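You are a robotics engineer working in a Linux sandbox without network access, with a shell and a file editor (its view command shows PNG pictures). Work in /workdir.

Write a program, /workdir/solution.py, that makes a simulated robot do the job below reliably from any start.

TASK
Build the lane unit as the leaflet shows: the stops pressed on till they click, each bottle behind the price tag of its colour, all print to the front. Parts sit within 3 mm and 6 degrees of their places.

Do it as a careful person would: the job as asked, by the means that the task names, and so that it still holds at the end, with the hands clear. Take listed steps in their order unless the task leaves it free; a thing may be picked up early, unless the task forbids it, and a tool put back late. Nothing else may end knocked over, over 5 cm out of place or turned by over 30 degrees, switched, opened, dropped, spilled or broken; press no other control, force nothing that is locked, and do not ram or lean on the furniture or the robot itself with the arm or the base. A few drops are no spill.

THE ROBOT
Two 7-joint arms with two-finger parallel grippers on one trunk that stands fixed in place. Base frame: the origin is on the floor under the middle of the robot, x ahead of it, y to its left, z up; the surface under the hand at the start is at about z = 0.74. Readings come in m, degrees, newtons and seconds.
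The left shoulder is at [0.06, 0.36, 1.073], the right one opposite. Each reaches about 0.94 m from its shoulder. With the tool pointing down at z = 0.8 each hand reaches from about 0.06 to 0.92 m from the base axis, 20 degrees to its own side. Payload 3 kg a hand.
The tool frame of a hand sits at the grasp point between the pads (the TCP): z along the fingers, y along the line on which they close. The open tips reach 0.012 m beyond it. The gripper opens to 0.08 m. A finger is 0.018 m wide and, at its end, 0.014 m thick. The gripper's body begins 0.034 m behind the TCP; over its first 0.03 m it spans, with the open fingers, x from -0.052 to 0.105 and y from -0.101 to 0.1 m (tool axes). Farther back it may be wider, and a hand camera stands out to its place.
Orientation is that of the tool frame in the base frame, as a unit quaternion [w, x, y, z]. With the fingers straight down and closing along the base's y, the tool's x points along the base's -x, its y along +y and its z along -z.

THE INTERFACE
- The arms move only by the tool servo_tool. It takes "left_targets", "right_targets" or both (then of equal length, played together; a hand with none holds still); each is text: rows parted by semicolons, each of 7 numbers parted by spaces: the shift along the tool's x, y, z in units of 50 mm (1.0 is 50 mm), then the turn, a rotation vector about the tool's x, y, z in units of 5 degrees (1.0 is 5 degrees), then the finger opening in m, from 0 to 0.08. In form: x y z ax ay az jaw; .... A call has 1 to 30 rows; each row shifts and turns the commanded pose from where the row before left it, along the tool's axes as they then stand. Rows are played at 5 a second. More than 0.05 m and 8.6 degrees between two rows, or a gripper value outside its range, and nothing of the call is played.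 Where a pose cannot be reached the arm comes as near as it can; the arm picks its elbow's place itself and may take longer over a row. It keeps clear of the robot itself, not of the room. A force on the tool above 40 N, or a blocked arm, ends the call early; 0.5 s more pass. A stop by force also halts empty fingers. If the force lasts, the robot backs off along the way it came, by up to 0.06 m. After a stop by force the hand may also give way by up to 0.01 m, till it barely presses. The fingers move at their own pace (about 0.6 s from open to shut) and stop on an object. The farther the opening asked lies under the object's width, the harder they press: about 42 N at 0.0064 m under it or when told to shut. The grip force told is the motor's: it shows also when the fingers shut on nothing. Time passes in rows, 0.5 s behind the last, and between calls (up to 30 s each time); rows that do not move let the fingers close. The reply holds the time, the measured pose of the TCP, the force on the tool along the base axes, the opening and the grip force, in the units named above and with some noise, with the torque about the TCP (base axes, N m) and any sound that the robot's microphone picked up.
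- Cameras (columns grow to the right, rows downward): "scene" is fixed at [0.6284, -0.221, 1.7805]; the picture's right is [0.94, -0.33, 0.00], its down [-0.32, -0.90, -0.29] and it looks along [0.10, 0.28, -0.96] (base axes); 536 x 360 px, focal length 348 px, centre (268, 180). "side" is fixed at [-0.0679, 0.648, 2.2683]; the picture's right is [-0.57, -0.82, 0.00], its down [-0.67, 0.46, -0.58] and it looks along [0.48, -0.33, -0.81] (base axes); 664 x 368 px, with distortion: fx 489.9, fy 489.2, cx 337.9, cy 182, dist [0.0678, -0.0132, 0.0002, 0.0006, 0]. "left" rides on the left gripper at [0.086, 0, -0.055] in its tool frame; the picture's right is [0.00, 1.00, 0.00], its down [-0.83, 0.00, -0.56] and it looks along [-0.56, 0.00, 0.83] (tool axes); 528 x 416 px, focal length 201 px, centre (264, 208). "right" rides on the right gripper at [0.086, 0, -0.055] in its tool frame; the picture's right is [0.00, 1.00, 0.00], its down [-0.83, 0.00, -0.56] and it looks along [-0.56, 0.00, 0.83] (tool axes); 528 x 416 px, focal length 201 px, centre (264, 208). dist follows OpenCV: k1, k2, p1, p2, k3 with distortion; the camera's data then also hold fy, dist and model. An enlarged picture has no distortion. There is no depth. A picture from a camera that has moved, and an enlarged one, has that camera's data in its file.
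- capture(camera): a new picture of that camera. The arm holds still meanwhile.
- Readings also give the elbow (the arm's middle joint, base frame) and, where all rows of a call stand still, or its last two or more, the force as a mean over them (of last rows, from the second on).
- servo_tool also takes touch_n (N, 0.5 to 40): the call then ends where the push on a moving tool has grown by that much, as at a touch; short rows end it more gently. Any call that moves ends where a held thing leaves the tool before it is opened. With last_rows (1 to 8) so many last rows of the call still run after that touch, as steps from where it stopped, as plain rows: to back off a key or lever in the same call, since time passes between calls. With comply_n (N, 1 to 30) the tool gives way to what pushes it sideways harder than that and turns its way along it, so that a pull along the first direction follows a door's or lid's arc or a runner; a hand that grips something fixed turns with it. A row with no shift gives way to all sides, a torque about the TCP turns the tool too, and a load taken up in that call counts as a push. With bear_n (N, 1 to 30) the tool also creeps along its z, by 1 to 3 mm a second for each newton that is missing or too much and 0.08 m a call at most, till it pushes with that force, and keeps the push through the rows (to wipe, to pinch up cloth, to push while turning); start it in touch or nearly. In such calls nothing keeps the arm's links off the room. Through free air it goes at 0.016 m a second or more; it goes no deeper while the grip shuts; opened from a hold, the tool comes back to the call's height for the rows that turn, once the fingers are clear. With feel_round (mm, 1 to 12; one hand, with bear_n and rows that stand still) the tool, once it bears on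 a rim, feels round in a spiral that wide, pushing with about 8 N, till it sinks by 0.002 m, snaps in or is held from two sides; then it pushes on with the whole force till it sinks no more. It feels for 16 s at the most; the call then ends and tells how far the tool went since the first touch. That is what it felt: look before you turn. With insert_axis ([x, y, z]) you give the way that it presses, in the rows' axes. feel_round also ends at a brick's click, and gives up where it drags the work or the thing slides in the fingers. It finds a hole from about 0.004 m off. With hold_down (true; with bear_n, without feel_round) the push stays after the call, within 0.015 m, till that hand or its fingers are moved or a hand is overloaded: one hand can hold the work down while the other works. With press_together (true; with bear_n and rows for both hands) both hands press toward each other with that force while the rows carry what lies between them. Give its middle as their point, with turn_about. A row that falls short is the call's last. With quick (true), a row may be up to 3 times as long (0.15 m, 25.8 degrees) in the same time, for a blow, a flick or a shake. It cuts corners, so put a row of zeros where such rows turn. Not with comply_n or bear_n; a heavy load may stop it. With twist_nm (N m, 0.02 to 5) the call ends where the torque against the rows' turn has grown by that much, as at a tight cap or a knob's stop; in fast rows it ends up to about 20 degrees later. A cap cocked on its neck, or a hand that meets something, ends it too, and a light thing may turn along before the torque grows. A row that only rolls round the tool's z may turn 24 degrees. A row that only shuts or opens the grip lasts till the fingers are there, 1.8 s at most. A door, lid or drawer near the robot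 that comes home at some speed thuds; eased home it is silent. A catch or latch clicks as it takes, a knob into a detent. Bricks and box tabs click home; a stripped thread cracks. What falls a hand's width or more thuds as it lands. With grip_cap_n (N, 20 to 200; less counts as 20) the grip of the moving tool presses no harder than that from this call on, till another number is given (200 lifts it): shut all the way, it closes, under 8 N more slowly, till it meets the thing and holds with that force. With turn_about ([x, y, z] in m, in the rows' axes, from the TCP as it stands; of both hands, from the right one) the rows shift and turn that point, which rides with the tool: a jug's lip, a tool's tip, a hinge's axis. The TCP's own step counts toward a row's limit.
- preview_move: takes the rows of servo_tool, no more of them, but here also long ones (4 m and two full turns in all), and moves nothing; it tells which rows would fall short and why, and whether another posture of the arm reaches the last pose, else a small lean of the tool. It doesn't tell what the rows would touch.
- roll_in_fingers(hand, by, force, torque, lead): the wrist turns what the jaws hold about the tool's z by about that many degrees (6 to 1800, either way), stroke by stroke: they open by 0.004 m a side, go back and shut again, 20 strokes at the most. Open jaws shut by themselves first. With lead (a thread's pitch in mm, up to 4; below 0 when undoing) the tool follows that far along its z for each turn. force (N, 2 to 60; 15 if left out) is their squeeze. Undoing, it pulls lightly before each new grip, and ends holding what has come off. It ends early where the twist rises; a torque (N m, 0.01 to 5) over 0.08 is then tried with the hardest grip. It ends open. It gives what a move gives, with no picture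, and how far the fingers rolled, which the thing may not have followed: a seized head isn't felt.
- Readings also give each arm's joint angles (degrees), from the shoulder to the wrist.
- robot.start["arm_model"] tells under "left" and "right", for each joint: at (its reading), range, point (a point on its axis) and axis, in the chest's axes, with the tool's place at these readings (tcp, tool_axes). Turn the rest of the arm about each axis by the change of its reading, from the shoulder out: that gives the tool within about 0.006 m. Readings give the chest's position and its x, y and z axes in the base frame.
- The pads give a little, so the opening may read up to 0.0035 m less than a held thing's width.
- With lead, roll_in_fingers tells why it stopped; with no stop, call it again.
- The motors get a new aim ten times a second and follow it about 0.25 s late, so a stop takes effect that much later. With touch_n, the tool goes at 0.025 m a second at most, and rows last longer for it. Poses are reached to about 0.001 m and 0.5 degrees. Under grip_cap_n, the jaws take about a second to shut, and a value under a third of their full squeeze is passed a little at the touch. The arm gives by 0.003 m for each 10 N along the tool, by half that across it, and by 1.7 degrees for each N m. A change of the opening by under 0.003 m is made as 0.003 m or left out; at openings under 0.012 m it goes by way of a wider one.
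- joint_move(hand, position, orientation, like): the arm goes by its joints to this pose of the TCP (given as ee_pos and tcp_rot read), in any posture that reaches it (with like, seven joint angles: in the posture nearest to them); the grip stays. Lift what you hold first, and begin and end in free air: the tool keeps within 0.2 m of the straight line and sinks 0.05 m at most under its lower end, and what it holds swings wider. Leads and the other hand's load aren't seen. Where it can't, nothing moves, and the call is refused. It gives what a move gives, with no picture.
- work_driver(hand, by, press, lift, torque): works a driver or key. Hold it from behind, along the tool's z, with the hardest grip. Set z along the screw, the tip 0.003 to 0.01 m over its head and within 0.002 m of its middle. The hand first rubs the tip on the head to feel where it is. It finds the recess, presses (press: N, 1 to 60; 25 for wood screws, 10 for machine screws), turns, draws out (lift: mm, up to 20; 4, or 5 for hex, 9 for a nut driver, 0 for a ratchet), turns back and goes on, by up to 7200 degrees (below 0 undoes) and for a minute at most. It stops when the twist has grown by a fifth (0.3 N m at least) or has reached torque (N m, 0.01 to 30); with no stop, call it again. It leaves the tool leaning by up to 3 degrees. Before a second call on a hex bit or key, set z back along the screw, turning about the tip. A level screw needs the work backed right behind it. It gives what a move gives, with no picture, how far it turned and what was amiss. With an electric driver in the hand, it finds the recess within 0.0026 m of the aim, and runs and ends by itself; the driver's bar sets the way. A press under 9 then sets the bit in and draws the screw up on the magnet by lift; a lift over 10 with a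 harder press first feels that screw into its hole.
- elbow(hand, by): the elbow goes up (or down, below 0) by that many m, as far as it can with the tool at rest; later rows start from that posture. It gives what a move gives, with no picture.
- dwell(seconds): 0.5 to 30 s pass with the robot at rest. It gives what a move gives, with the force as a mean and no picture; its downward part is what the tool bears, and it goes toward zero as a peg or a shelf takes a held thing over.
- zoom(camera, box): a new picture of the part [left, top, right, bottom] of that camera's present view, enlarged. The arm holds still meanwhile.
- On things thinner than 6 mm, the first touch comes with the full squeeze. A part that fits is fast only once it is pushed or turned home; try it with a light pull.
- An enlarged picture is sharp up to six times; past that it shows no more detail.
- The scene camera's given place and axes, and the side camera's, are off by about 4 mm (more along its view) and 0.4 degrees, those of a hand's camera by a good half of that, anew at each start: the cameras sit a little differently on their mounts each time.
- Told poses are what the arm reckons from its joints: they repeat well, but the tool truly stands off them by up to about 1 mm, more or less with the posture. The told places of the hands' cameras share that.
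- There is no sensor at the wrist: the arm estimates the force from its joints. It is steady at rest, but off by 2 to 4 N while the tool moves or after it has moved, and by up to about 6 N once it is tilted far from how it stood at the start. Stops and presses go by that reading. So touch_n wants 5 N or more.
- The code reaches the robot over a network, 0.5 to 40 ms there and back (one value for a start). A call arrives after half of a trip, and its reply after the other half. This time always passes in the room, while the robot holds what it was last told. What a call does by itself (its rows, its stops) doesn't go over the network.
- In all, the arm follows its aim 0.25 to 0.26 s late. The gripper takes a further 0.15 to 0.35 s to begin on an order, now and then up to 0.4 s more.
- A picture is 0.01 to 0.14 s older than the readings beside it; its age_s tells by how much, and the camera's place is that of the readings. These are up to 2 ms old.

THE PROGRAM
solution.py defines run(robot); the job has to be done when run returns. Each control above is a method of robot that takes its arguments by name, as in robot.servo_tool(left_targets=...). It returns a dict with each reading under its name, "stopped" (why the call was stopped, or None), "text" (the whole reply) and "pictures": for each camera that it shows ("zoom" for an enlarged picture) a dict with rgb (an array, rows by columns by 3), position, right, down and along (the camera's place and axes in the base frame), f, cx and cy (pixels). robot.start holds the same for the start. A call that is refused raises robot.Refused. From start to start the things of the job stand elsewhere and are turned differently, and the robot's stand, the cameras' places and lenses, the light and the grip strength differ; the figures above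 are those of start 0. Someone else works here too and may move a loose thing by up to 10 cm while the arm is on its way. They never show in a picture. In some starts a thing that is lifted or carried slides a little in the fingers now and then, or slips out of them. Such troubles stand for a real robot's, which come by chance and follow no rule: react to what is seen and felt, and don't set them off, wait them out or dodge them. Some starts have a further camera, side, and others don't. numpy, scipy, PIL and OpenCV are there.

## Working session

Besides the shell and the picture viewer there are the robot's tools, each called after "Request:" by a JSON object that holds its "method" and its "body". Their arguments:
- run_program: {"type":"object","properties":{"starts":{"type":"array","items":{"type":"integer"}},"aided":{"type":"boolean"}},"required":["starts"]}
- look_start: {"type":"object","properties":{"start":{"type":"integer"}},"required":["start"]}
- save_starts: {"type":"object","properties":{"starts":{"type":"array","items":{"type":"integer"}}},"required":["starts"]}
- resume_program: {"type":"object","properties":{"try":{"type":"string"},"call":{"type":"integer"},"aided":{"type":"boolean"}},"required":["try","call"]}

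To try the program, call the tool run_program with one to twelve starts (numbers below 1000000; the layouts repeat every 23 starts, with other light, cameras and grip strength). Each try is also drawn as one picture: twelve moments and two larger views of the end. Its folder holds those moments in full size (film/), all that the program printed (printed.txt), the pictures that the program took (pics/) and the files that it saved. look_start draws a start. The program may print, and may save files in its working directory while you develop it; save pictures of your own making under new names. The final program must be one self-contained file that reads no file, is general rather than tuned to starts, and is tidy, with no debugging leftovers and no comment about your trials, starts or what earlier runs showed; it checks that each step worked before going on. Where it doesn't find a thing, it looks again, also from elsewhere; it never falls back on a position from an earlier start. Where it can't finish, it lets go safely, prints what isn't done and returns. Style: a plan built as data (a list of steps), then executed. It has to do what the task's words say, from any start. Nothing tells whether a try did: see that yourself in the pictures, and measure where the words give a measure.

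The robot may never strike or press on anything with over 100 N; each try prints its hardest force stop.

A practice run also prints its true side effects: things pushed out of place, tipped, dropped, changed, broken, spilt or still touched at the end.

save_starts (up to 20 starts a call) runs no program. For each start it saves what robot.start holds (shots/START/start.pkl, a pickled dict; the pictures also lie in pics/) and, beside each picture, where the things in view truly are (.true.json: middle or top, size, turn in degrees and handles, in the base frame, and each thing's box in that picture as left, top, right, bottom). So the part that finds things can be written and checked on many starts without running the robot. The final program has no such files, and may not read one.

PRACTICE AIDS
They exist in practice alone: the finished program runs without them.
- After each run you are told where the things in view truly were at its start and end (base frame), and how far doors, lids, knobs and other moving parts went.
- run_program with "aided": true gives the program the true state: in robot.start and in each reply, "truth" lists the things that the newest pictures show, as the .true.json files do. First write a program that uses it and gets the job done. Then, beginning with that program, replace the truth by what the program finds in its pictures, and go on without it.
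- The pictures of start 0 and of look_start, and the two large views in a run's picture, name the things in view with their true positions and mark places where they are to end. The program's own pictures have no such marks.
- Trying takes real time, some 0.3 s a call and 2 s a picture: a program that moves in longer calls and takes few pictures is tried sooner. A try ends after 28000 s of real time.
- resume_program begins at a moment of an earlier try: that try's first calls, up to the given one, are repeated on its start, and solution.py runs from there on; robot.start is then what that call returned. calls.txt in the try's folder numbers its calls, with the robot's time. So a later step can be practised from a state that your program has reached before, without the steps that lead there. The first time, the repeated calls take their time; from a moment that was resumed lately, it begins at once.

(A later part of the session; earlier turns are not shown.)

Request:
{"method": "run_program", "body": {"starts": [84,85,86,87,88,89,90,91,115,116,117,121]}}

```text
start 84: the program ran to its end; ended at 840 s after 589 calls; force stops 0; side effects: none; picture: runs/038_start84/film.png
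truly, at the start (base frame, m): lane divider middle [0.665, 0.338, 0.77], turned -90.0 degrees; lane divider middle [0.665, 0.293, 0.77], turned -90.0 degrees; lane divider middle [0.665, 0.247, 0.77], turned -90.0 degrees; lane divider middle [0.665, 0.202, 0.77], turned -90.0 degrees; front fence middle [0.802, 0.28, 0.764], turned -90.0 degrees; back board middle [0.868, 0.28, 0.821], turned -90.0 degrees; price tag middle [0.745, -0.36, 0.763], turned -90.0 degrees; small shampoo bottle middle [0.932, -0.266, 0.791], turned -69.0 degrees; price tag middle [0.745, -0.21, 0.763], turned -90.0 degrees; small conditioner bottle middle [0.955, -0.354, 0.791], turned -52.0 degrees; price tag middle [0.745, -0.285, 0.763], turned -90.0 degrees; small conditioner bottle middle [0.814, -0.226, 0.791], turned -85.0 degrees; lane stop middle [0.616, -0.161, 0.77], turned -94.0 degrees; lane stop middle [0.679, -0.225, 0.77], turned -63.0 degrees; lane stop middle [0.598, -0.24, 0.755], turned -148.0 degrees; lane unit base middle [0.765, 0.0, 0.755], turned -90.0 degrees
truly, at the end (base frame, m): lane divider middle [0.778, 0.084, 0.778], turned -90.0 degrees; lane divider middle [0.778, -0.084, 0.778], turned -90.0 degrees; lane divider middle [0.778, 0.028, 0.778], turned -90.0 degrees; lane divider middle [0.778, -0.028, 0.778], turned -90.0 degrees; front fence middle [0.724, 0.0, 0.772], turned -90.0 degrees; back board middle [0.832, 0.0, 0.829], turned -90.0 degrees; price tag middle [0.698, 0.056, 0.771], turned -89.0 degrees; small shampoo bottle middle [0.744, 0.056, 0.805], turned -91.0 degrees; price tag middle [0.698, 0.0, 0.771], turned -90.0 degrees; small conditioner bottle middle [0.744, 0.001, 0.805], turned -90.0 degrees; price tag middle [0.698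, -0.056, 0.771], turned -90.0 degrees; small conditioner bottle middle [0.744, -0.055, 0.805], turned -90.0 degrees; lane stop middle [0.774, 0.0, 0.784], turned -91.0 degrees; lane stop middle [0.774, -0.056, 0.784], turned -90.0 degrees; lane stop middle [0.774, 0.056, 0.784], turned -90.0 degrees
The lane unit is built.

start 85: the program ran to its end; ended at 816 s after 567 calls; force stops 0; side effects: none; picture: runs/038_start85/film.png
truly, at the start (base frame, m): lane divider middle [0.665, 0.387, 0.77], turned -90.0 degrees; lane divider middle [0.665, 0.342, 0.77], turned -90.0 degrees; lane divider middle [0.665, 0.297, 0.77], turned -90.0 degrees; lane divider middle [0.665, 0.252, 0.77], turned -90.0 degrees; front fence middle [0.802, 0.33, 0.764], turned -90.0 degrees; back board middle [0.868, 0.33, 0.821], turned -90.0 degrees; price tag middle [0.745, -0.31, 0.763], turned -90.0 degrees; small shampoo bottle middle [0.84, -0.219, 0.791], turned -110.0 degrees; price tag middle [0.745, -0.16, 0.763], turned -90.0 degrees; small conditioner bottle middle [0.865, -0.286, 0.791], turned -114.0 degrees; price tag middle [0.745, -0.235, 0.763], turned -90.0 degrees; small conditioner bottle middle [0.83, -0.093, 0.791], turned -82.0 degrees; lane stop middle [0.651, -0.12, 0.755], turned -69.0 degrees; lane stop middle [0.608, -0.19, 0.77], turned -93.0 degrees; lane stop middle [0.646, -0.337, 0.755], turned 118.0 degrees; lane unit base middle [0.765, 0.05, 0.755], turned -90.0 degrees
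truly, at the end (base frame, m): lane divider middle [0.778, 0.078, 0.778], turned -90.0 degrees; lane divider middle [0.778, 0.134, 0.778], turned -90.0 degrees; lane divider middle [0.778, -0.034, 0.778], turned -90.0 degrees; lane divider middle [0.778, 0.022, 0.778], turned -90.0 degrees; front fence middle [0.724, 0.05, 0.772], turned -90.0 degrees; back board middle [0.832, 0.05, 0.829], turned -90.0 degrees; price tag middle [0.698, 0.106, 0.771], turned -90.0 degrees; small shampoo bottle middle [0.745, 0.106, 0.805], turned -90.0 degrees; price tag middle [0.698, 0.05, 0.771], turned -90.0 degrees; small conditioner bottle middle [0.745, 0.048, 0.805], turned -90.0 degrees; price tag middle [0.698, -0.006, 0.771], turned -90.0 degrees; small conditioner bottle middle [0.744, -0.005, 0.805], turned -91.0 degrees; lane stop middle [0.774, 0.106, 0.784], turned -90.0 degrees; lane stop middle [0.774, -0.006, 0.784], turned -91.0 degrees; lane stop middle [0.774, 0.05, 0.784], turned -91.0 degrees
The lane unit is built.

start 86: the program ran to its end; ended at 815 s after 558 calls; force stops 0; side effects: none; picture: runs/038_start86/film.png
truly, at the start (base frame, m): lane divider middle [0.665, 0.437, 0.77], turned -90.0 degrees; lane divider middle [0.665, 0.392, 0.77], turned -90.0 degrees; lane divider middle [0.665, 0.347, 0.77], turned -90.0 degrees; lane divider middle [0.665, 0.302, 0.77], turned -90.0 degrees; front fence middle [0.802, 0.38, 0.764], turned -90.0 degrees; back board middle [0.868, 0.38, 0.821], turned -90.0 degrees; price tag middle [0.745, -0.26, 0.763], turned -90.0 degrees; small shampoo bottle middle [0.923, -0.149, 0.791], turned -60.0 degrees; price tag middle [0.745, -0.11, 0.763], turned -90.0 degrees;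 small conditioner bottle middle [0.848, -0.307, 0.791], turned -78.0 degrees; price tag middle [0.745, -0.185, 0.763], turned -90.0 degrees; small conditioner bottle middle [0.816, -0.134, 0.791], turned 18.0 degrees; lane stop middle [0.587, 0.008, 0.77], turned -107.0 degrees; lane stop middle [0.679, -0.07, 0.77], turned -126.0 degrees; lane stop middle [0.619, -0.206, 0.77], turned -91.0 degrees; lane unit base middle [0.765, 0.1, 0.755], turned -90.0 degrees
truly, at the end (base frame, m): lane divider middle [0.778, 0.016, 0.778], turned -90.0 degrees; lane divider middle [0.778, 0.128, 0.778], turned -90.0 degrees; lane divider middle [0.777, 0.184, 0.778], turned -90.0 degrees; lane divider middle [0.778, 0.071, 0.778], turned -90.0 degrees; front fence middle [0.724, 0.1, 0.772], turned -90.0 degrees; back board middle [0.832, 0.1, 0.829], turned -90.0 degrees; price tag middle [0.698, 0.156, 0.771], turned -90.0 degrees; small shampoo bottle middle [0.744, 0.154, 0.805], turned -89.0 degrees; price tag middle [0.698, 0.1, 0.771], turned -90.0 degrees; small conditioner bottle middle [0.743, 0.099, 0.805], turned -91.0 degrees; price tag middle [0.698, 0.043, 0.771], turned -90.0 degrees; small conditioner bottle middle [0.744, 0.044, 0.805], turned -91.0 degrees; lane stop middle [0.773, 0.156, 0.784], turned -89.0 degrees; lane stop middle [0.773, 0.044, 0.784], turned -90.0 degrees; lane stop middle [0.773, 0.1, 0.784], turned -90.0 degrees
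The lane unit is built.

start 87: the program ran to its end; ended at 952 s after 606 calls; force stops 0; side effects: none; picture: runs/038_start87/film.png
truly, at the start (base frame, m): lane divider middle [0.665, 0.438, 0.77], turned -90.0 degrees; lane divider middle [0.665, 0.393, 0.77], turned -90.0 degrees; lane divider middle [0.665, 0.347, 0.77], turned -90.0 degrees; lane divider middle [0.665, 0.302, 0.77], turned -90.0 degrees; front fence middle [0.802, 0.38, 0.764], turned -90.0 degrees; back board middle [0.868, 0.38, 0.821], turned -90.0 degrees; price tag middle [0.745, -0.26, 0.763], turned -90.0 degrees; small shampoo bottle middle [0.812, -0.171, 0.791], turned -80.0 degrees; price tag middle [0.745, -0.11, 0.763], turned -90.0 degrees; small conditioner bottle middle [0.838, -0.291, 0.791], turned 5.0 degrees; price tag middle [0.745, -0.185, 0.763], turned -90.0 degrees; small conditioner bottle middle [0.828, -0.081, 0.791], turned -95.0 degrees; lane stop middle [0.684, -0.06, 0.77], turned -78.0 degrees; lane stop middle [0.694, -0.196, 0.77], turned -93.0 degrees; lane stop middle [0.616, -0.263, 0.755], turned -70.0 degrees; lane unit base middle [0.765, 0.1, 0.755], turned -90.0 degrees
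truly, at the end (base frame, m): lane divider middle [0.777, 0.016, 0.778], turned -90.0 degrees; lane divider middle [0.776, 0.128, 0.778], turned -90.0 degrees; lane divider middle [0.776, 0.184, 0.778], turned -90.0 degrees; lane divider middle [0.776, 0.072, 0.778], turned -90.0 degrees; front fence middle [0.721, 0.099, 0.772], turned -90.0 degrees; back board middle [0.83, 0.101, 0.829], turned -90.0 degrees; price tag middle [0.696, 0.155, 0.771], turned -90.0 degrees; small shampoo bottle middle [0.74, 0.156, 0.805], turned -90.0 degrees; price tag middle [0.696, 0.099, 0.771], turned -89.0 degrees; small conditioner bottle middle [0.742, 0.1, 0.805], turned -88.0 degrees; price tag middle [0.696, 0.043, 0.771], turned -89.0 degrees; small conditioner bottle middle [0.742, 0.043, 0.805], turned -91.0 degrees; lane stop middle [0.771, 0.156, 0.784], turned -89.0 degrees; lane stop middle [0.772, 0.044, 0.784], turned -90.0 degrees; lane stop middle [0.771, 0.1, 0.784], turned -89.0 degrees
The lane unit is built.

start 88: the program ran to its end; ended at 811 s after 552 calls; force stops 0; side effects: none; picture: runs/038_start88/film.png
truly, at the start (base frame, m): lane divider middle [0.665, 0.437, 0.77], turned -90.0 degrees; lane divider middle [0.665, 0.392, 0.77], turned -90.0 degrees; lane divider middle [0.665, 0.347, 0.77], turned -90.0 degrees; lane divider middle [0.665, 0.302, 0.77], turned -90.0 degrees; front fence middle [0.802, 0.38, 0.764], turned -90.0 degrees; back board middle [0.868, 0.38, 0.821], turned -90.0 degrees; price tag middle [0.745, -0.26, 0.763], turned -90.0 degrees; small shampoo bottle middle [0.951, -0.171, 0.791], turned -96.0 degrees; price tag middle [0.745, -0.11, 0.763], turned -90.0 degrees; small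 conditioner bottle middle [0.828, -0.304, 0.791], turned -148.0 degrees; price tag middle [0.745, -0.185, 0.763], turned -90.0 degrees; small conditioner bottle middle [0.886, -0.137, 0.791], turned -66.0 degrees; lane stop middle [0.601, -0.009, 0.77], turned -74.0 degrees; lane stop middle [0.663, -0.157, 0.77], turned -104.0 degrees; lane stop middle [0.618, -0.28, 0.755], turned -35.0 degrees; lane unit base middle [0.765, 0.1, 0.755], turned -90.0 degrees
truly, at the end (base frame, m): lane divider middle [0.778, 0.015, 0.778], turned -90.0 degrees; lane divider middle [0.778, 0.128, 0.778], turned -90.0 degrees; lane divider middle [0.778, 0.183, 0.778], turned -90.0 degrees; lane divider middle [0.778, 0.072, 0.778], turned -90.0 degrees; front fence middle [0.723, 0.1, 0.772], turned -90.0 degrees; back board middle [0.832, 0.1, 0.829], turned -90.0 degrees; price tag middle [0.698, 0.156, 0.771], turned -90.0 degrees; small shampoo bottle middle [0.743, 0.155, 0.805], turned -90.0 degrees; price tag middle [0.698, 0.1, 0.771], turned -90.0 degrees; small conditioner bottle middle [0.744, 0.1, 0.805], turned -90.0 degrees; price tag middle [0.698, 0.044, 0.771], turned -90.0 degrees; small conditioner bottle middle [0.743, 0.045, 0.805], turned -91.0 degrees; lane stop middle [0.774, 0.156, 0.784], turned -90.0 degrees; lane stop middle [0.773, 0.044, 0.784], turned -91.0 degrees; lane stop middle [0.774, 0.1, 0.784], turned -89.0 degrees
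The lane unit is built.

start 89: the program ran to its end; ended at 830 s after 572 calls; force stops 0; side effects: none; picture: runs/038_start89/film.png
truly, at the start (base frame, m): lane divider middle [0.665, 0.437, 0.77], turned -90.0 degrees; lane divider middle [0.665, 0.392, 0.77], turned -90.0 degrees; lane divider middle [0.665, 0.347, 0.77], turned -90.0 degrees; lane divider middle [0.665, 0.302, 0.77], turned -90.0 degrees; front fence middle [0.802, 0.38, 0.764], turned -90.0 degrees; back board middle [0.868, 0.38, 0.821], turned -90.0 degrees; price tag middle [0.745, -0.26, 0.763], turned -90.0 degrees; small shampoo bottle middle [0.806, -0.191, 0.791], turned -82.0 degrees; price tag middle [0.745, -0.11, 0.763], turned -90.0 degrees; small conditioner bottle middle [0.849, -0.291, 0.791], turned -48.0 degrees; price tag middle [0.745, -0.185, 0.763], turned -90.0 degrees; small conditioner bottle middle [0.809, -0.111, 0.791], turned -90.0 degrees; lane stop middle [0.616, 0.016, 0.755], turned -124.0 degrees; lane stop middle [0.649, -0.166, 0.77], turned -116.0 degrees; lane stop middle [0.685, -0.309, 0.77], turned -83.0 degrees; lane unit base middle [0.765, 0.1, 0.755], turned -90.0 degrees
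truly, at the end (base frame, m): lane divider middle [0.778, 0.015, 0.778], turned -90.0 degrees; lane divider middle [0.778, 0.128, 0.778], turned -90.0 degrees; lane divider middle [0.778, 0.183, 0.778], turned -90.0 degrees; lane divider middle [0.778, 0.071, 0.778], turned -90.0 degrees; front fence middle [0.724, 0.1, 0.772], turned -90.0 degrees; back board middle [0.832, 0.099, 0.829], turned -90.0 degrees; price tag middle [0.698, 0.155, 0.771], turned -90.0 degrees; small shampoo bottle middle [0.744, 0.155, 0.805], turned -90.0 degrees; price tag middle [0.698, 0.099, 0.771], turned -90.0 degrees; small conditioner bottle middle [0.743, 0.099, 0.805], turned -91.0 degrees; price tag middle [0.698, 0.044, 0.771], turned -90.0 degrees; small conditioner bottle middle [0.744, 0.044, 0.805], turned -91.0 degrees; lane stop middle [0.774, 0.156, 0.784], turned -89.0 degrees; lane stop middle [0.774, 0.044, 0.784], turned -91.0 degrees; lane stop middle [0.774, 0.1, 0.784], turned -90.0 degrees
The lane unit is built.

start 90: the program ran to its end; ended at 800 s after 550 calls; force stops 0; side effects: none; picture: runs/038_start90/film.png
truly, at the start (base frame, m): lane divider middle [0.665, 0.387, 0.77], turned -90.0 degrees; lane divider middle [0.665, 0.342, 0.77], turned -90.0 degrees; lane divider middle [0.665, 0.297, 0.77], turned -90.0 degrees; lane divider middle [0.665, 0.252, 0.77], turned -90.0 degrees; front fence middle [0.802, 0.33, 0.764], turned -90.0 degrees; back board middle [0.868, 0.33, 0.821], turned -90.0 degrees; price tag middle [0.745, -0.31, 0.763], turned -90.0 degrees; small shampoo bottle middle [0.843, -0.249, 0.791], turned -79.0 degrees; price tag middle [0.745, -0.16, 0.763], turned -90.0 degrees; small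 conditioner bottle middle [0.905, -0.261, 0.791], turned 161.0 degrees; price tag middle [0.745, -0.235, 0.763], turned -90.0 degrees; small conditioner bottle middle [0.824, -0.145, 0.791], turned 70.0 degrees; lane stop middle [0.658, -0.171, 0.77], turned -61.0 degrees; lane stop middle [0.675, -0.242, 0.77], turned -133.0 degrees; lane stop middle [0.606, -0.236, 0.77], turned -50.0 degrees; lane unit base middle [0.765, 0.05, 0.755], turned -90.0 degrees
truly, at the end (base frame, m): lane divider middle [0.778, 0.077, 0.778], turned -90.0 degrees; lane divider middle [0.778, 0.134, 0.778], turned -90.0 degrees; lane divider middle [0.778, -0.034, 0.778], turned -90.0 degrees; lane divider middle [0.778, 0.022, 0.778], turned -90.0 degrees; front fence middle [0.724, 0.049, 0.772], turned -90.0 degrees; back board middle [0.832, 0.05, 0.829], turned -90.0 degrees; price tag middle [0.698, 0.105, 0.771], turned -90.0 degrees; small shampoo bottle middle [0.744, 0.106, 0.805], turned -90.0 degrees; price tag middle [0.698, 0.049, 0.771], turned -90.0 degrees; small conditioner bottle middle [0.745, 0.05, 0.805], turned -91.0 degrees; price tag middle [0.698, -0.007, 0.771], turned -90.0 degrees; small conditioner bottle middle [0.744, -0.006, 0.805], turned -91.0 degrees; lane stop middle [0.774, 0.106, 0.784], turned -90.0 degrees; lane stop middle [0.774, 0.05, 0.784], turned -91.0 degrees; lane stop middle [0.774, -0.006, 0.784], turned -90.0 degrees
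The lane unit is built.

start 91: the program ran to its end; ended at 772 s after 524 calls; force stops 0; side effects: none; picture: runs/038_start91/film.png
truly, at the start (base frame, m): lane divider middle [0.665, 0.388, 0.77], turned -90.0 degrees; lane divider middle [0.665, 0.343, 0.77], turned -90.0 degrees; lane divider middle [0.665, 0.297, 0.77], turned -90.0 degrees; lane divider middle [0.665, 0.252, 0.77], turned -90.0 degrees; front fence middle [0.802, 0.33, 0.764], turned -90.0 degrees; back board middle [0.868, 0.33, 0.821], turned -90.0 degrees; price tag middle [0.745, -0.31, 0.763], turned -90.0 degrees; small shampoo bottle middle [0.811, -0.232, 0.791], turned -32.0 degrees; price tag middle [0.745, -0.16, 0.763], turned -90.0 degrees; small conditioner bottle middle [0.817, -0.312, 0.791], turned -86.0 degrees; price tag middle [0.745, -0.235, 0.763], turned -90.0 degrees; small conditioner bottle middle [0.797, -0.125, 0.791], turned -52.0 degrees; lane stop middle [0.636, -0.126, 0.77], turned -80.0 degrees; lane stop middle [0.624, -0.208, 0.77], turned -119.0 degrees; lane stop middle [0.677, -0.27, 0.77], turned -73.0 degrees; lane unit base middle [0.765, 0.05, 0.755], turned -90.0 degrees
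truly, at the end (base frame, m): lane divider middle [0.778, 0.078, 0.778], turned -90.0 degrees; lane divider middle [0.778, 0.134, 0.778], turned -90.0 degrees; lane divider middle [0.778, -0.034, 0.778], turned -90.0 degrees; lane divider middle [0.778, 0.022, 0.778], turned -90.0 degrees; front fence middle [0.724, 0.05, 0.772], turned -90.0 degrees; back board middle [0.832, 0.05, 0.829], turned -90.0 degrees; price tag middle [0.698, 0.106, 0.771], turned -90.0 degrees; small shampoo bottle middle [0.744, 0.106, 0.805], turned -91.0 degrees; price tag middle [0.698, 0.05, 0.771], turned -90.0 degrees; small conditioner bottle middle [0.746, 0.051, 0.805], turned -91.0 degrees; price tag middle [0.698, -0.006, 0.771], turned -90.0 degrees; small conditioner bottle middle [0.744, -0.006, 0.805], turned -90.0 degrees; lane stop middle [0.774, 0.106, 0.784], turned -89.0 degrees; lane stop middle [0.774, 0.05, 0.784], turned -90.0 degrees; lane stop middle [0.774, -0.006, 0.784], turned -91.0 degrees
The lane unit is built.

start 115: the program ran to its end; ended at 844 s after 585 calls; force stops 0; side effects: none; picture: runs/038_start115/film.png
truly, at the start (base frame, m): lane divider middle [0.665, 0.438, 0.77], turned -90.0 degrees; lane divider middle [0.665, 0.393, 0.77], turned -90.0 degrees; lane divider middle [0.665, 0.347, 0.77], turned -90.0 degrees; lane divider middle [0.665, 0.302, 0.77], turned -90.0 degrees; front fence middle [0.802, 0.38, 0.764], turned -90.0 degrees; back board middle [0.868, 0.38, 0.821], turned -90.0 degrees; price tag middle [0.745, -0.26, 0.763], turned -90.0 degrees; small shampoo bottle middle [0.838, -0.194, 0.791], turned -56.0 degrees; price tag middle [0.745, -0.11, 0.763], turned -90.0 degrees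; small conditioner bottle middle [0.943, -0.192, 0.791], turned -132.0 degrees; price tag middle [0.745, -0.185, 0.763], turned -90.0 degrees; small conditioner bottle middle [0.819, -0.079, 0.791], turned -99.0 degrees; lane stop middle [0.644, -0.043, 0.77], turned -66.0 degrees; lane stop middle [0.682, -0.169, 0.77], turned -70.0 degrees; lane stop middle [0.632, -0.291, 0.77], turned -66.0 degrees; lane unit base middle [0.765, 0.1, 0.755], turned -90.0 degrees
truly, at the end (base frame, m): lane divider middle [0.775, 0.015, 0.778], turned -90.0 degrees; lane divider middle [0.776, 0.127, 0.778], turned -90.0 degrees; lane divider middle [0.776, 0.183, 0.778], turned -90.0 degrees; lane divider middle [0.776, 0.071, 0.778], turned -90.0 degrees; front fence middle [0.721, 0.099, 0.772], turned -90.0 degrees; back board middle [0.83, 0.099, 0.829], turned -90.0 degrees; price tag middle [0.696, 0.156, 0.771], turned -90.0 degrees; small shampoo bottle middle [0.741, 0.155, 0.805], turned -92.0 degrees; price tag middle [0.695, 0.099, 0.771], turned -91.0 degrees; small conditioner bottle middle [0.741, 0.1, 0.805], turned -90.0 degrees; price tag middle [0.695, 0.044, 0.771], turned -90.0 degrees; small conditioner bottle middle [0.74, 0.043, 0.805], turned -91.0 degrees; lane stop middle [0.771, 0.155, 0.784], turned -89.0 degrees; lane stop middle [0.771, 0.043, 0.784], turned -90.0 degrees; lane stop middle [0.771, 0.099, 0.784], turned -91.0 degrees
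The lane unit is built.

start 116: the program ran to its end; ended at 852 s after 571 calls; force stops 0; side effects: none; picture: runs/038_start116/film.png
truly, at the start (base frame, m): lane divider middle [0.665, 0.338, 0.77], turned -90.0 degrees; lane divider middle [0.665, 0.293, 0.77], turned -90.0 degrees; lane divider middle [0.665, 0.247, 0.77], turned -90.0 degrees; lane divider middle [0.665, 0.202, 0.77], turned -90.0 degrees; front fence middle [0.802, 0.28, 0.764], turned -90.0 degrees; back board middle [0.868, 0.28, 0.821], turned -90.0 degrees; price tag middle [0.745, -0.36, 0.763], turned -90.0 degrees; small shampoo bottle middle [0.801, -0.177, 0.791], turned -70.0 degrees; price tag middle [0.745, -0.21, 0.763], turned -90.0 degrees; small conditioner bottle middle [0.836, -0.321, 0.791], turned -87.0 degrees; price tag middle [0.745, -0.285, 0.763], turned -90.0 degrees; small conditioner bottle middle [0.855, -0.252, 0.791], turned -101.0 degrees; lane stop middle [0.638, -0.158, 0.755], turned -119.0 degrees; lane stop middle [0.628, -0.285, 0.77], turned -66.0 degrees; lane stop middle [0.592, -0.345, 0.77], turned -46.0 degrees; lane unit base middle [0.765, 0.0, 0.755], turned -90.0 degrees
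truly, at the end (base frame, m): lane divider middle [0.777, 0.084, 0.778], turned -89.0 degrees; lane divider middle [0.778, -0.084, 0.778], turned -89.0 degrees; lane divider middle [0.777, 0.029, 0.778], turned -89.0 degrees; lane divider middle [0.778, -0.028, 0.778], turned -89.0 degrees; front fence middle [0.723, 0.0, 0.772], turned -89.0 degrees; back board middle [0.831, 0.001, 0.829], turned -89.0 degrees; price tag middle [0.697, 0.055, 0.771], turned -89.0 degrees; small shampoo bottle middle [0.742, 0.058, 0.805], turned -90.0 degrees; price tag middle [0.698, 0.0, 0.771], turned -90.0 degrees; small conditioner bottle middle [0.744, 0.001, 0.805], turned -90.0 degrees; price tag middle [0.698, -0.056, 0.771], turned -89.0 degrees; small conditioner bottle middle [0.743, -0.055, 0.805], turned -90.0 degrees; lane stop middle [0.772, 0.056, 0.784], turned -89.0 degrees; lane stop middle [0.773, -0.056, 0.784], turned -90.0 degrees; lane stop middle [0.773, 0.0, 0.784], turned -90.0 degrees
The lane unit is built.

start 117: the program ran to its end; ended at 841 s after 578 calls; force stops 0; side effects: none; picture: runs/038_start117/film.png
truly, at the start (base frame, m): lane divider middle [0.665, 0.387, 0.77], turned -90.0 degrees; lane divider middle [0.665, 0.342, 0.77], turned -90.0 degrees; lane divider middle [0.665, 0.297, 0.77], turned -90.0 degrees; lane divider middle [0.665, 0.252, 0.77], turned -90.0 degrees; front fence middle [0.802, 0.33, 0.764], turned -90.0 degrees; back board middle [0.868, 0.33, 0.821], turned -90.0 degrees; price tag middle [0.745, -0.31, 0.763], turned -90.0 degrees; small shampoo bottle middle [0.894, -0.175, 0.791], turned -86.0 degrees; price tag middle [0.745, -0.16, 0.763], turned -90.0 degrees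; small conditioner bottle middle [0.826, -0.326, 0.791], turned -136.0 degrees; price tag middle [0.745, -0.235, 0.763], turned -90.0 degrees; small conditioner bottle middle [0.815, -0.13, 0.791], turned -109.0 degrees; lane stop middle [0.687, -0.192, 0.77], turned -63.0 degrees; lane stop middle [0.615, -0.128, 0.755], turned 150.0 degrees; lane stop middle [0.633, -0.311, 0.77], turned -73.0 degrees; lane unit base middle [0.765, 0.05, 0.755], turned -90.0 degrees
truly, at the end (base frame, m): lane divider middle [0.777, 0.077, 0.778], turned -90.0 degrees; lane divider middle [0.776, 0.133, 0.778], turned -90.0 degrees; lane divider middle [0.777, -0.035, 0.778], turned -90.0 degrees; lane divider middle [0.777, 0.021, 0.778], turned -90.0 degrees; front fence middle [0.722, 0.049, 0.772], turned -89.0 degrees; back board middle [0.831, 0.049, 0.829], turned -90.0 degrees; price tag middle [0.696, 0.104, 0.771], turned -89.0 degrees; small shampoo bottle middle [0.742, 0.106, 0.805], turned -90.0 degrees; price tag middle [0.696, 0.049, 0.771], turned -90.0 degrees; small conditioner bottle middle [0.742, 0.049, 0.805], turned -90.0 degrees; price tag middle [0.697, -0.007, 0.771], turned -90.0 degrees; small conditioner bottle middle [0.742, -0.008, 0.805], turned -90.0 degrees; lane stop middle [0.773, -0.007, 0.784], turned -90.0 degrees; lane stop middle [0.772, 0.105, 0.784], turned -89.0 degrees; lane stop middle [0.772, 0.049, 0.784], turned -89.0 degrees
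The lane unit is built.

start 121: the program ran to its end; ended at 828 s after 552 calls; force stops 0; side effects: none; picture: runs/038_start121/film.png
truly, at the start (base frame, m): lane divider middle [0.665, 0.287, 0.77], turned -90.0 degrees; lane divider middle [0.665, 0.242, 0.77], turned -90.0 degrees; lane divider middle [0.665, 0.197, 0.77], turned -90.0 degrees; lane divider middle [0.665, 0.152, 0.77], turned -90.0 degrees; front fence middle [0.802, 0.23, 0.764], turned -90.0 degrees; back board middle [0.868, 0.23, 0.821], turned -90.0 degrees; price tag middle [0.745, -0.41, 0.763], turned -90.0 degrees; small shampoo bottle middle [0.955, -0.317, 0.791], turned -59.0 degrees; price tag middle [0.745, -0.26, 0.763], turned -90.0 degrees; small conditioner bottle middle [0.79, -0.467, 0.791], turned -123.0 degrees; price tag middle [0.745, -0.335, 0.763], turned -90.0 degrees; small conditioner bottle middle [0.946, -0.23, 0.791], turned -79.0 degrees; lane stop middle [0.631, -0.189, 0.755], turned 160.0 degrees; lane stop middle [0.609, -0.29, 0.77], turned -64.0 degrees; lane stop middle [0.655, -0.399, 0.77], turned -60.0 degrees; lane unit base middle [0.765, -0.05, 0.755], turned -90.0 degrees
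truly, at the end (base frame, m): lane divider middle [0.778, -0.078, 0.778], turned -90.0 degrees; lane divider middle [0.778, 0.034, 0.778], turned -90.0 degrees; lane divider middle [0.778, -0.135, 0.778], turned -90.0 degrees; lane divider middle [0.778, -0.022, 0.778], turned -90.0 degrees; front fence middle [0.724, -0.051, 0.772], turned -90.0 degrees; back board middle [0.832, -0.051, 0.829], turned -90.0 degrees; price tag middle [0.698, 0.006, 0.771], turned -91.0 degrees; small shampoo bottle middle [0.744, 0.006, 0.805], turned -90.0 degrees; price tag middle [0.698, -0.05, 0.771], turned -90.0 degrees; small conditioner bottle middle [0.744, -0.051, 0.805], turned -91.0 degrees; price tag middle [0.698, -0.106, 0.771], turned -90.0 degrees; small conditioner bottle middle [0.744, -0.106, 0.805], turned -92.0 degrees; lane stop middle [0.774, -0.05, 0.784], turned -90.0 degrees; lane stop middle [0.774, -0.106, 0.784], turned -90.0 degrees; lane stop middle [0.774, 0.006, 0.784], turned -90.0 degrees
The lane unit is built.
```

```bash
cd /workdir; for n in 72 73 76 79 81; do echo -n "$n: "; awk '/=====/{s=$3" "$4" "$5} /register True/{match($0,/\([0-9.]+ /); x=substr($0,RSTART+1,RLENGTH-2); if(p==""||x-p>0.7||p-x>0.7){printf "%s %s %s; ", $1,s,x; p=x}}' runs/037_start$n/log.txt; echo; done; ls runs/038_start115/film | tail -4; python3 - <<'E'
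import glob,cv2,numpy as np
ims=[]
for n in (84,85,86,87,88,89,90,91,115,116,117,121):
    f=sorted(glob.glob(f'/workdir/runs/038_start{n}/pics/*.png'),key=lambda x:int(x.rsplit('/',1)[1].split('_')[0]))[-1]
    im=cv2.imread(f)[::-1,::-1][0:330,90:440].copy(); im=(255*(im/255)**0.75).astype(np.uint8); cv2.putText(im,str(n),(4,322),0,0.7,(0,0,255),2); ims.append(im)
cv2.imwrite('/tmp/m.png',np.vstack([np.hstack(ims[i:i+4]) for i in (0,4,8)]))
E
```

```text
72: [36] left stop 616s 764.7; [94] middle stop 723s 765.7; [142] middle left divider 764.6; [208] right divider 945s 763.7; [264] orange tag 1105s 765.4; [311] green tag 1177s 764.5; [381] front fence 1368s 763.8; [413] green bottle 1497s 764.6; [527] back board 1705s 763.9; 
73: [32] right stop 587s 764.8; [317] green tag 1161s 763.8; [514] back board 1664s 762.7; [552] back board 1664s 763.8; [563] back board 1664s 762.5; [571] back board 1664s 763.6; 
76: [32] right stop 614s 765.0; [311] orange tag 1187s 764.3; [452] front fence 1532s 763.2; [468] green bottle 1650s 764.0; [503] orange bottle 1719s 763.2; 
79: [35] right stop 603s 764.7; [133] left divider 761s 763.9; [236] orange tag 992s 764.7; [285] green tag 1053s 763.2; 
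81: [32] right stop 575s 764.6; [257] left divider 1182s 763.7; [577] orange bottle 1902s 762.6; [584] orange bottle 1902s 763.5; 
08_425s.png
09_531s.png
10_731s.png
11_844s.png
```

View /tmp/m.png

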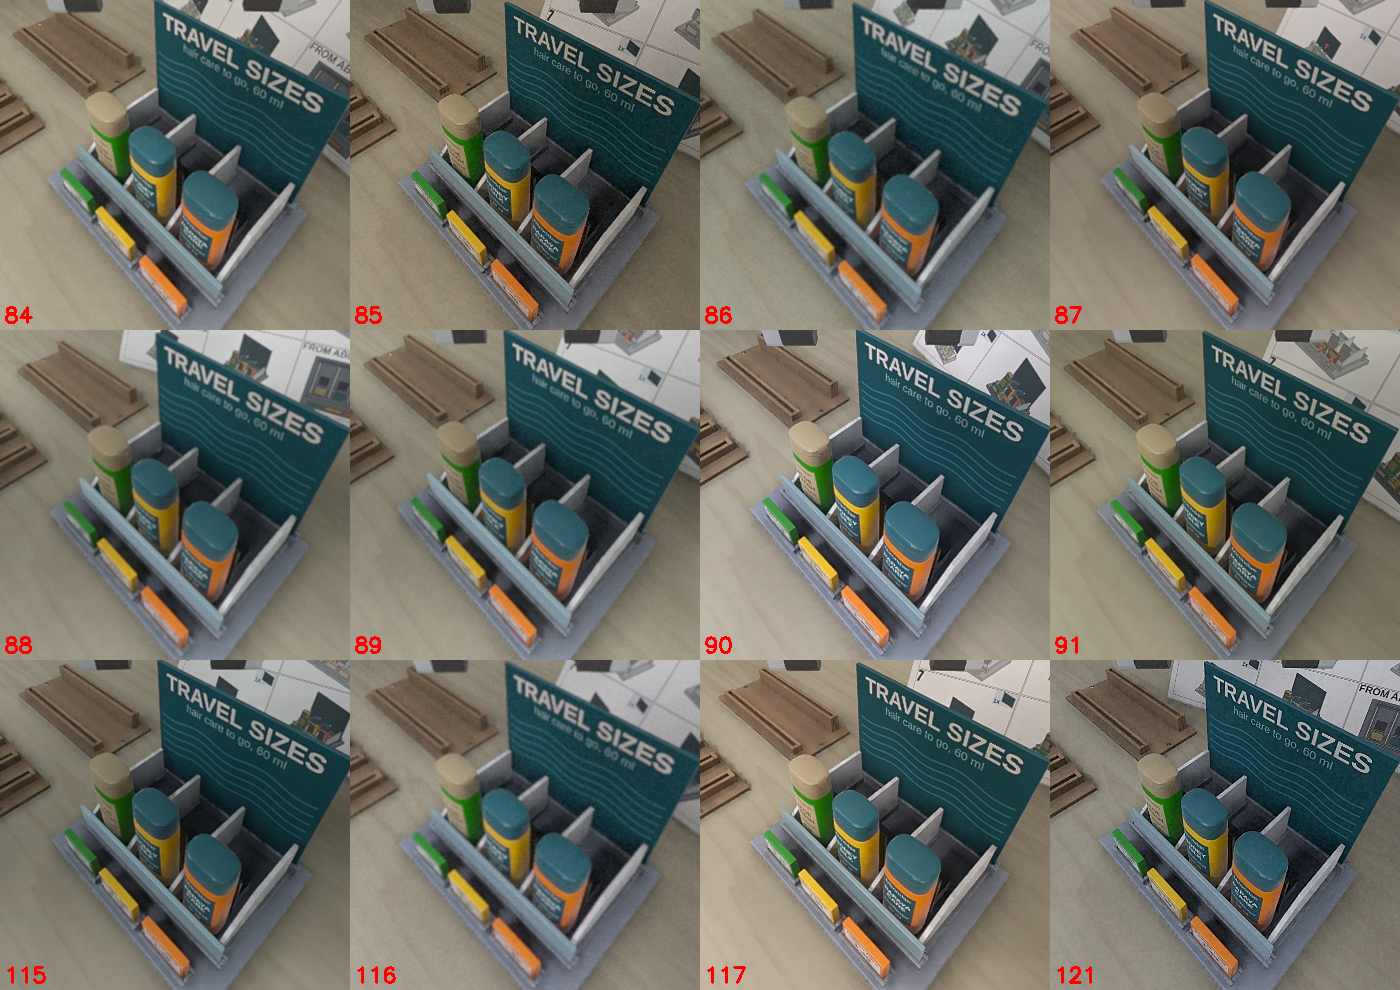

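```bash
cd /workdir && cmp solution.py dev/final_v1.py && echo same && wc -l solution.py && python3 -m py_compile solution.py && echo compiled && grep -n -i -E "open\(|pickle|json|truth|imwrite|np\.save|np\.load" solution.py | head
```

```text
same
2166 solution.py
compiled
```

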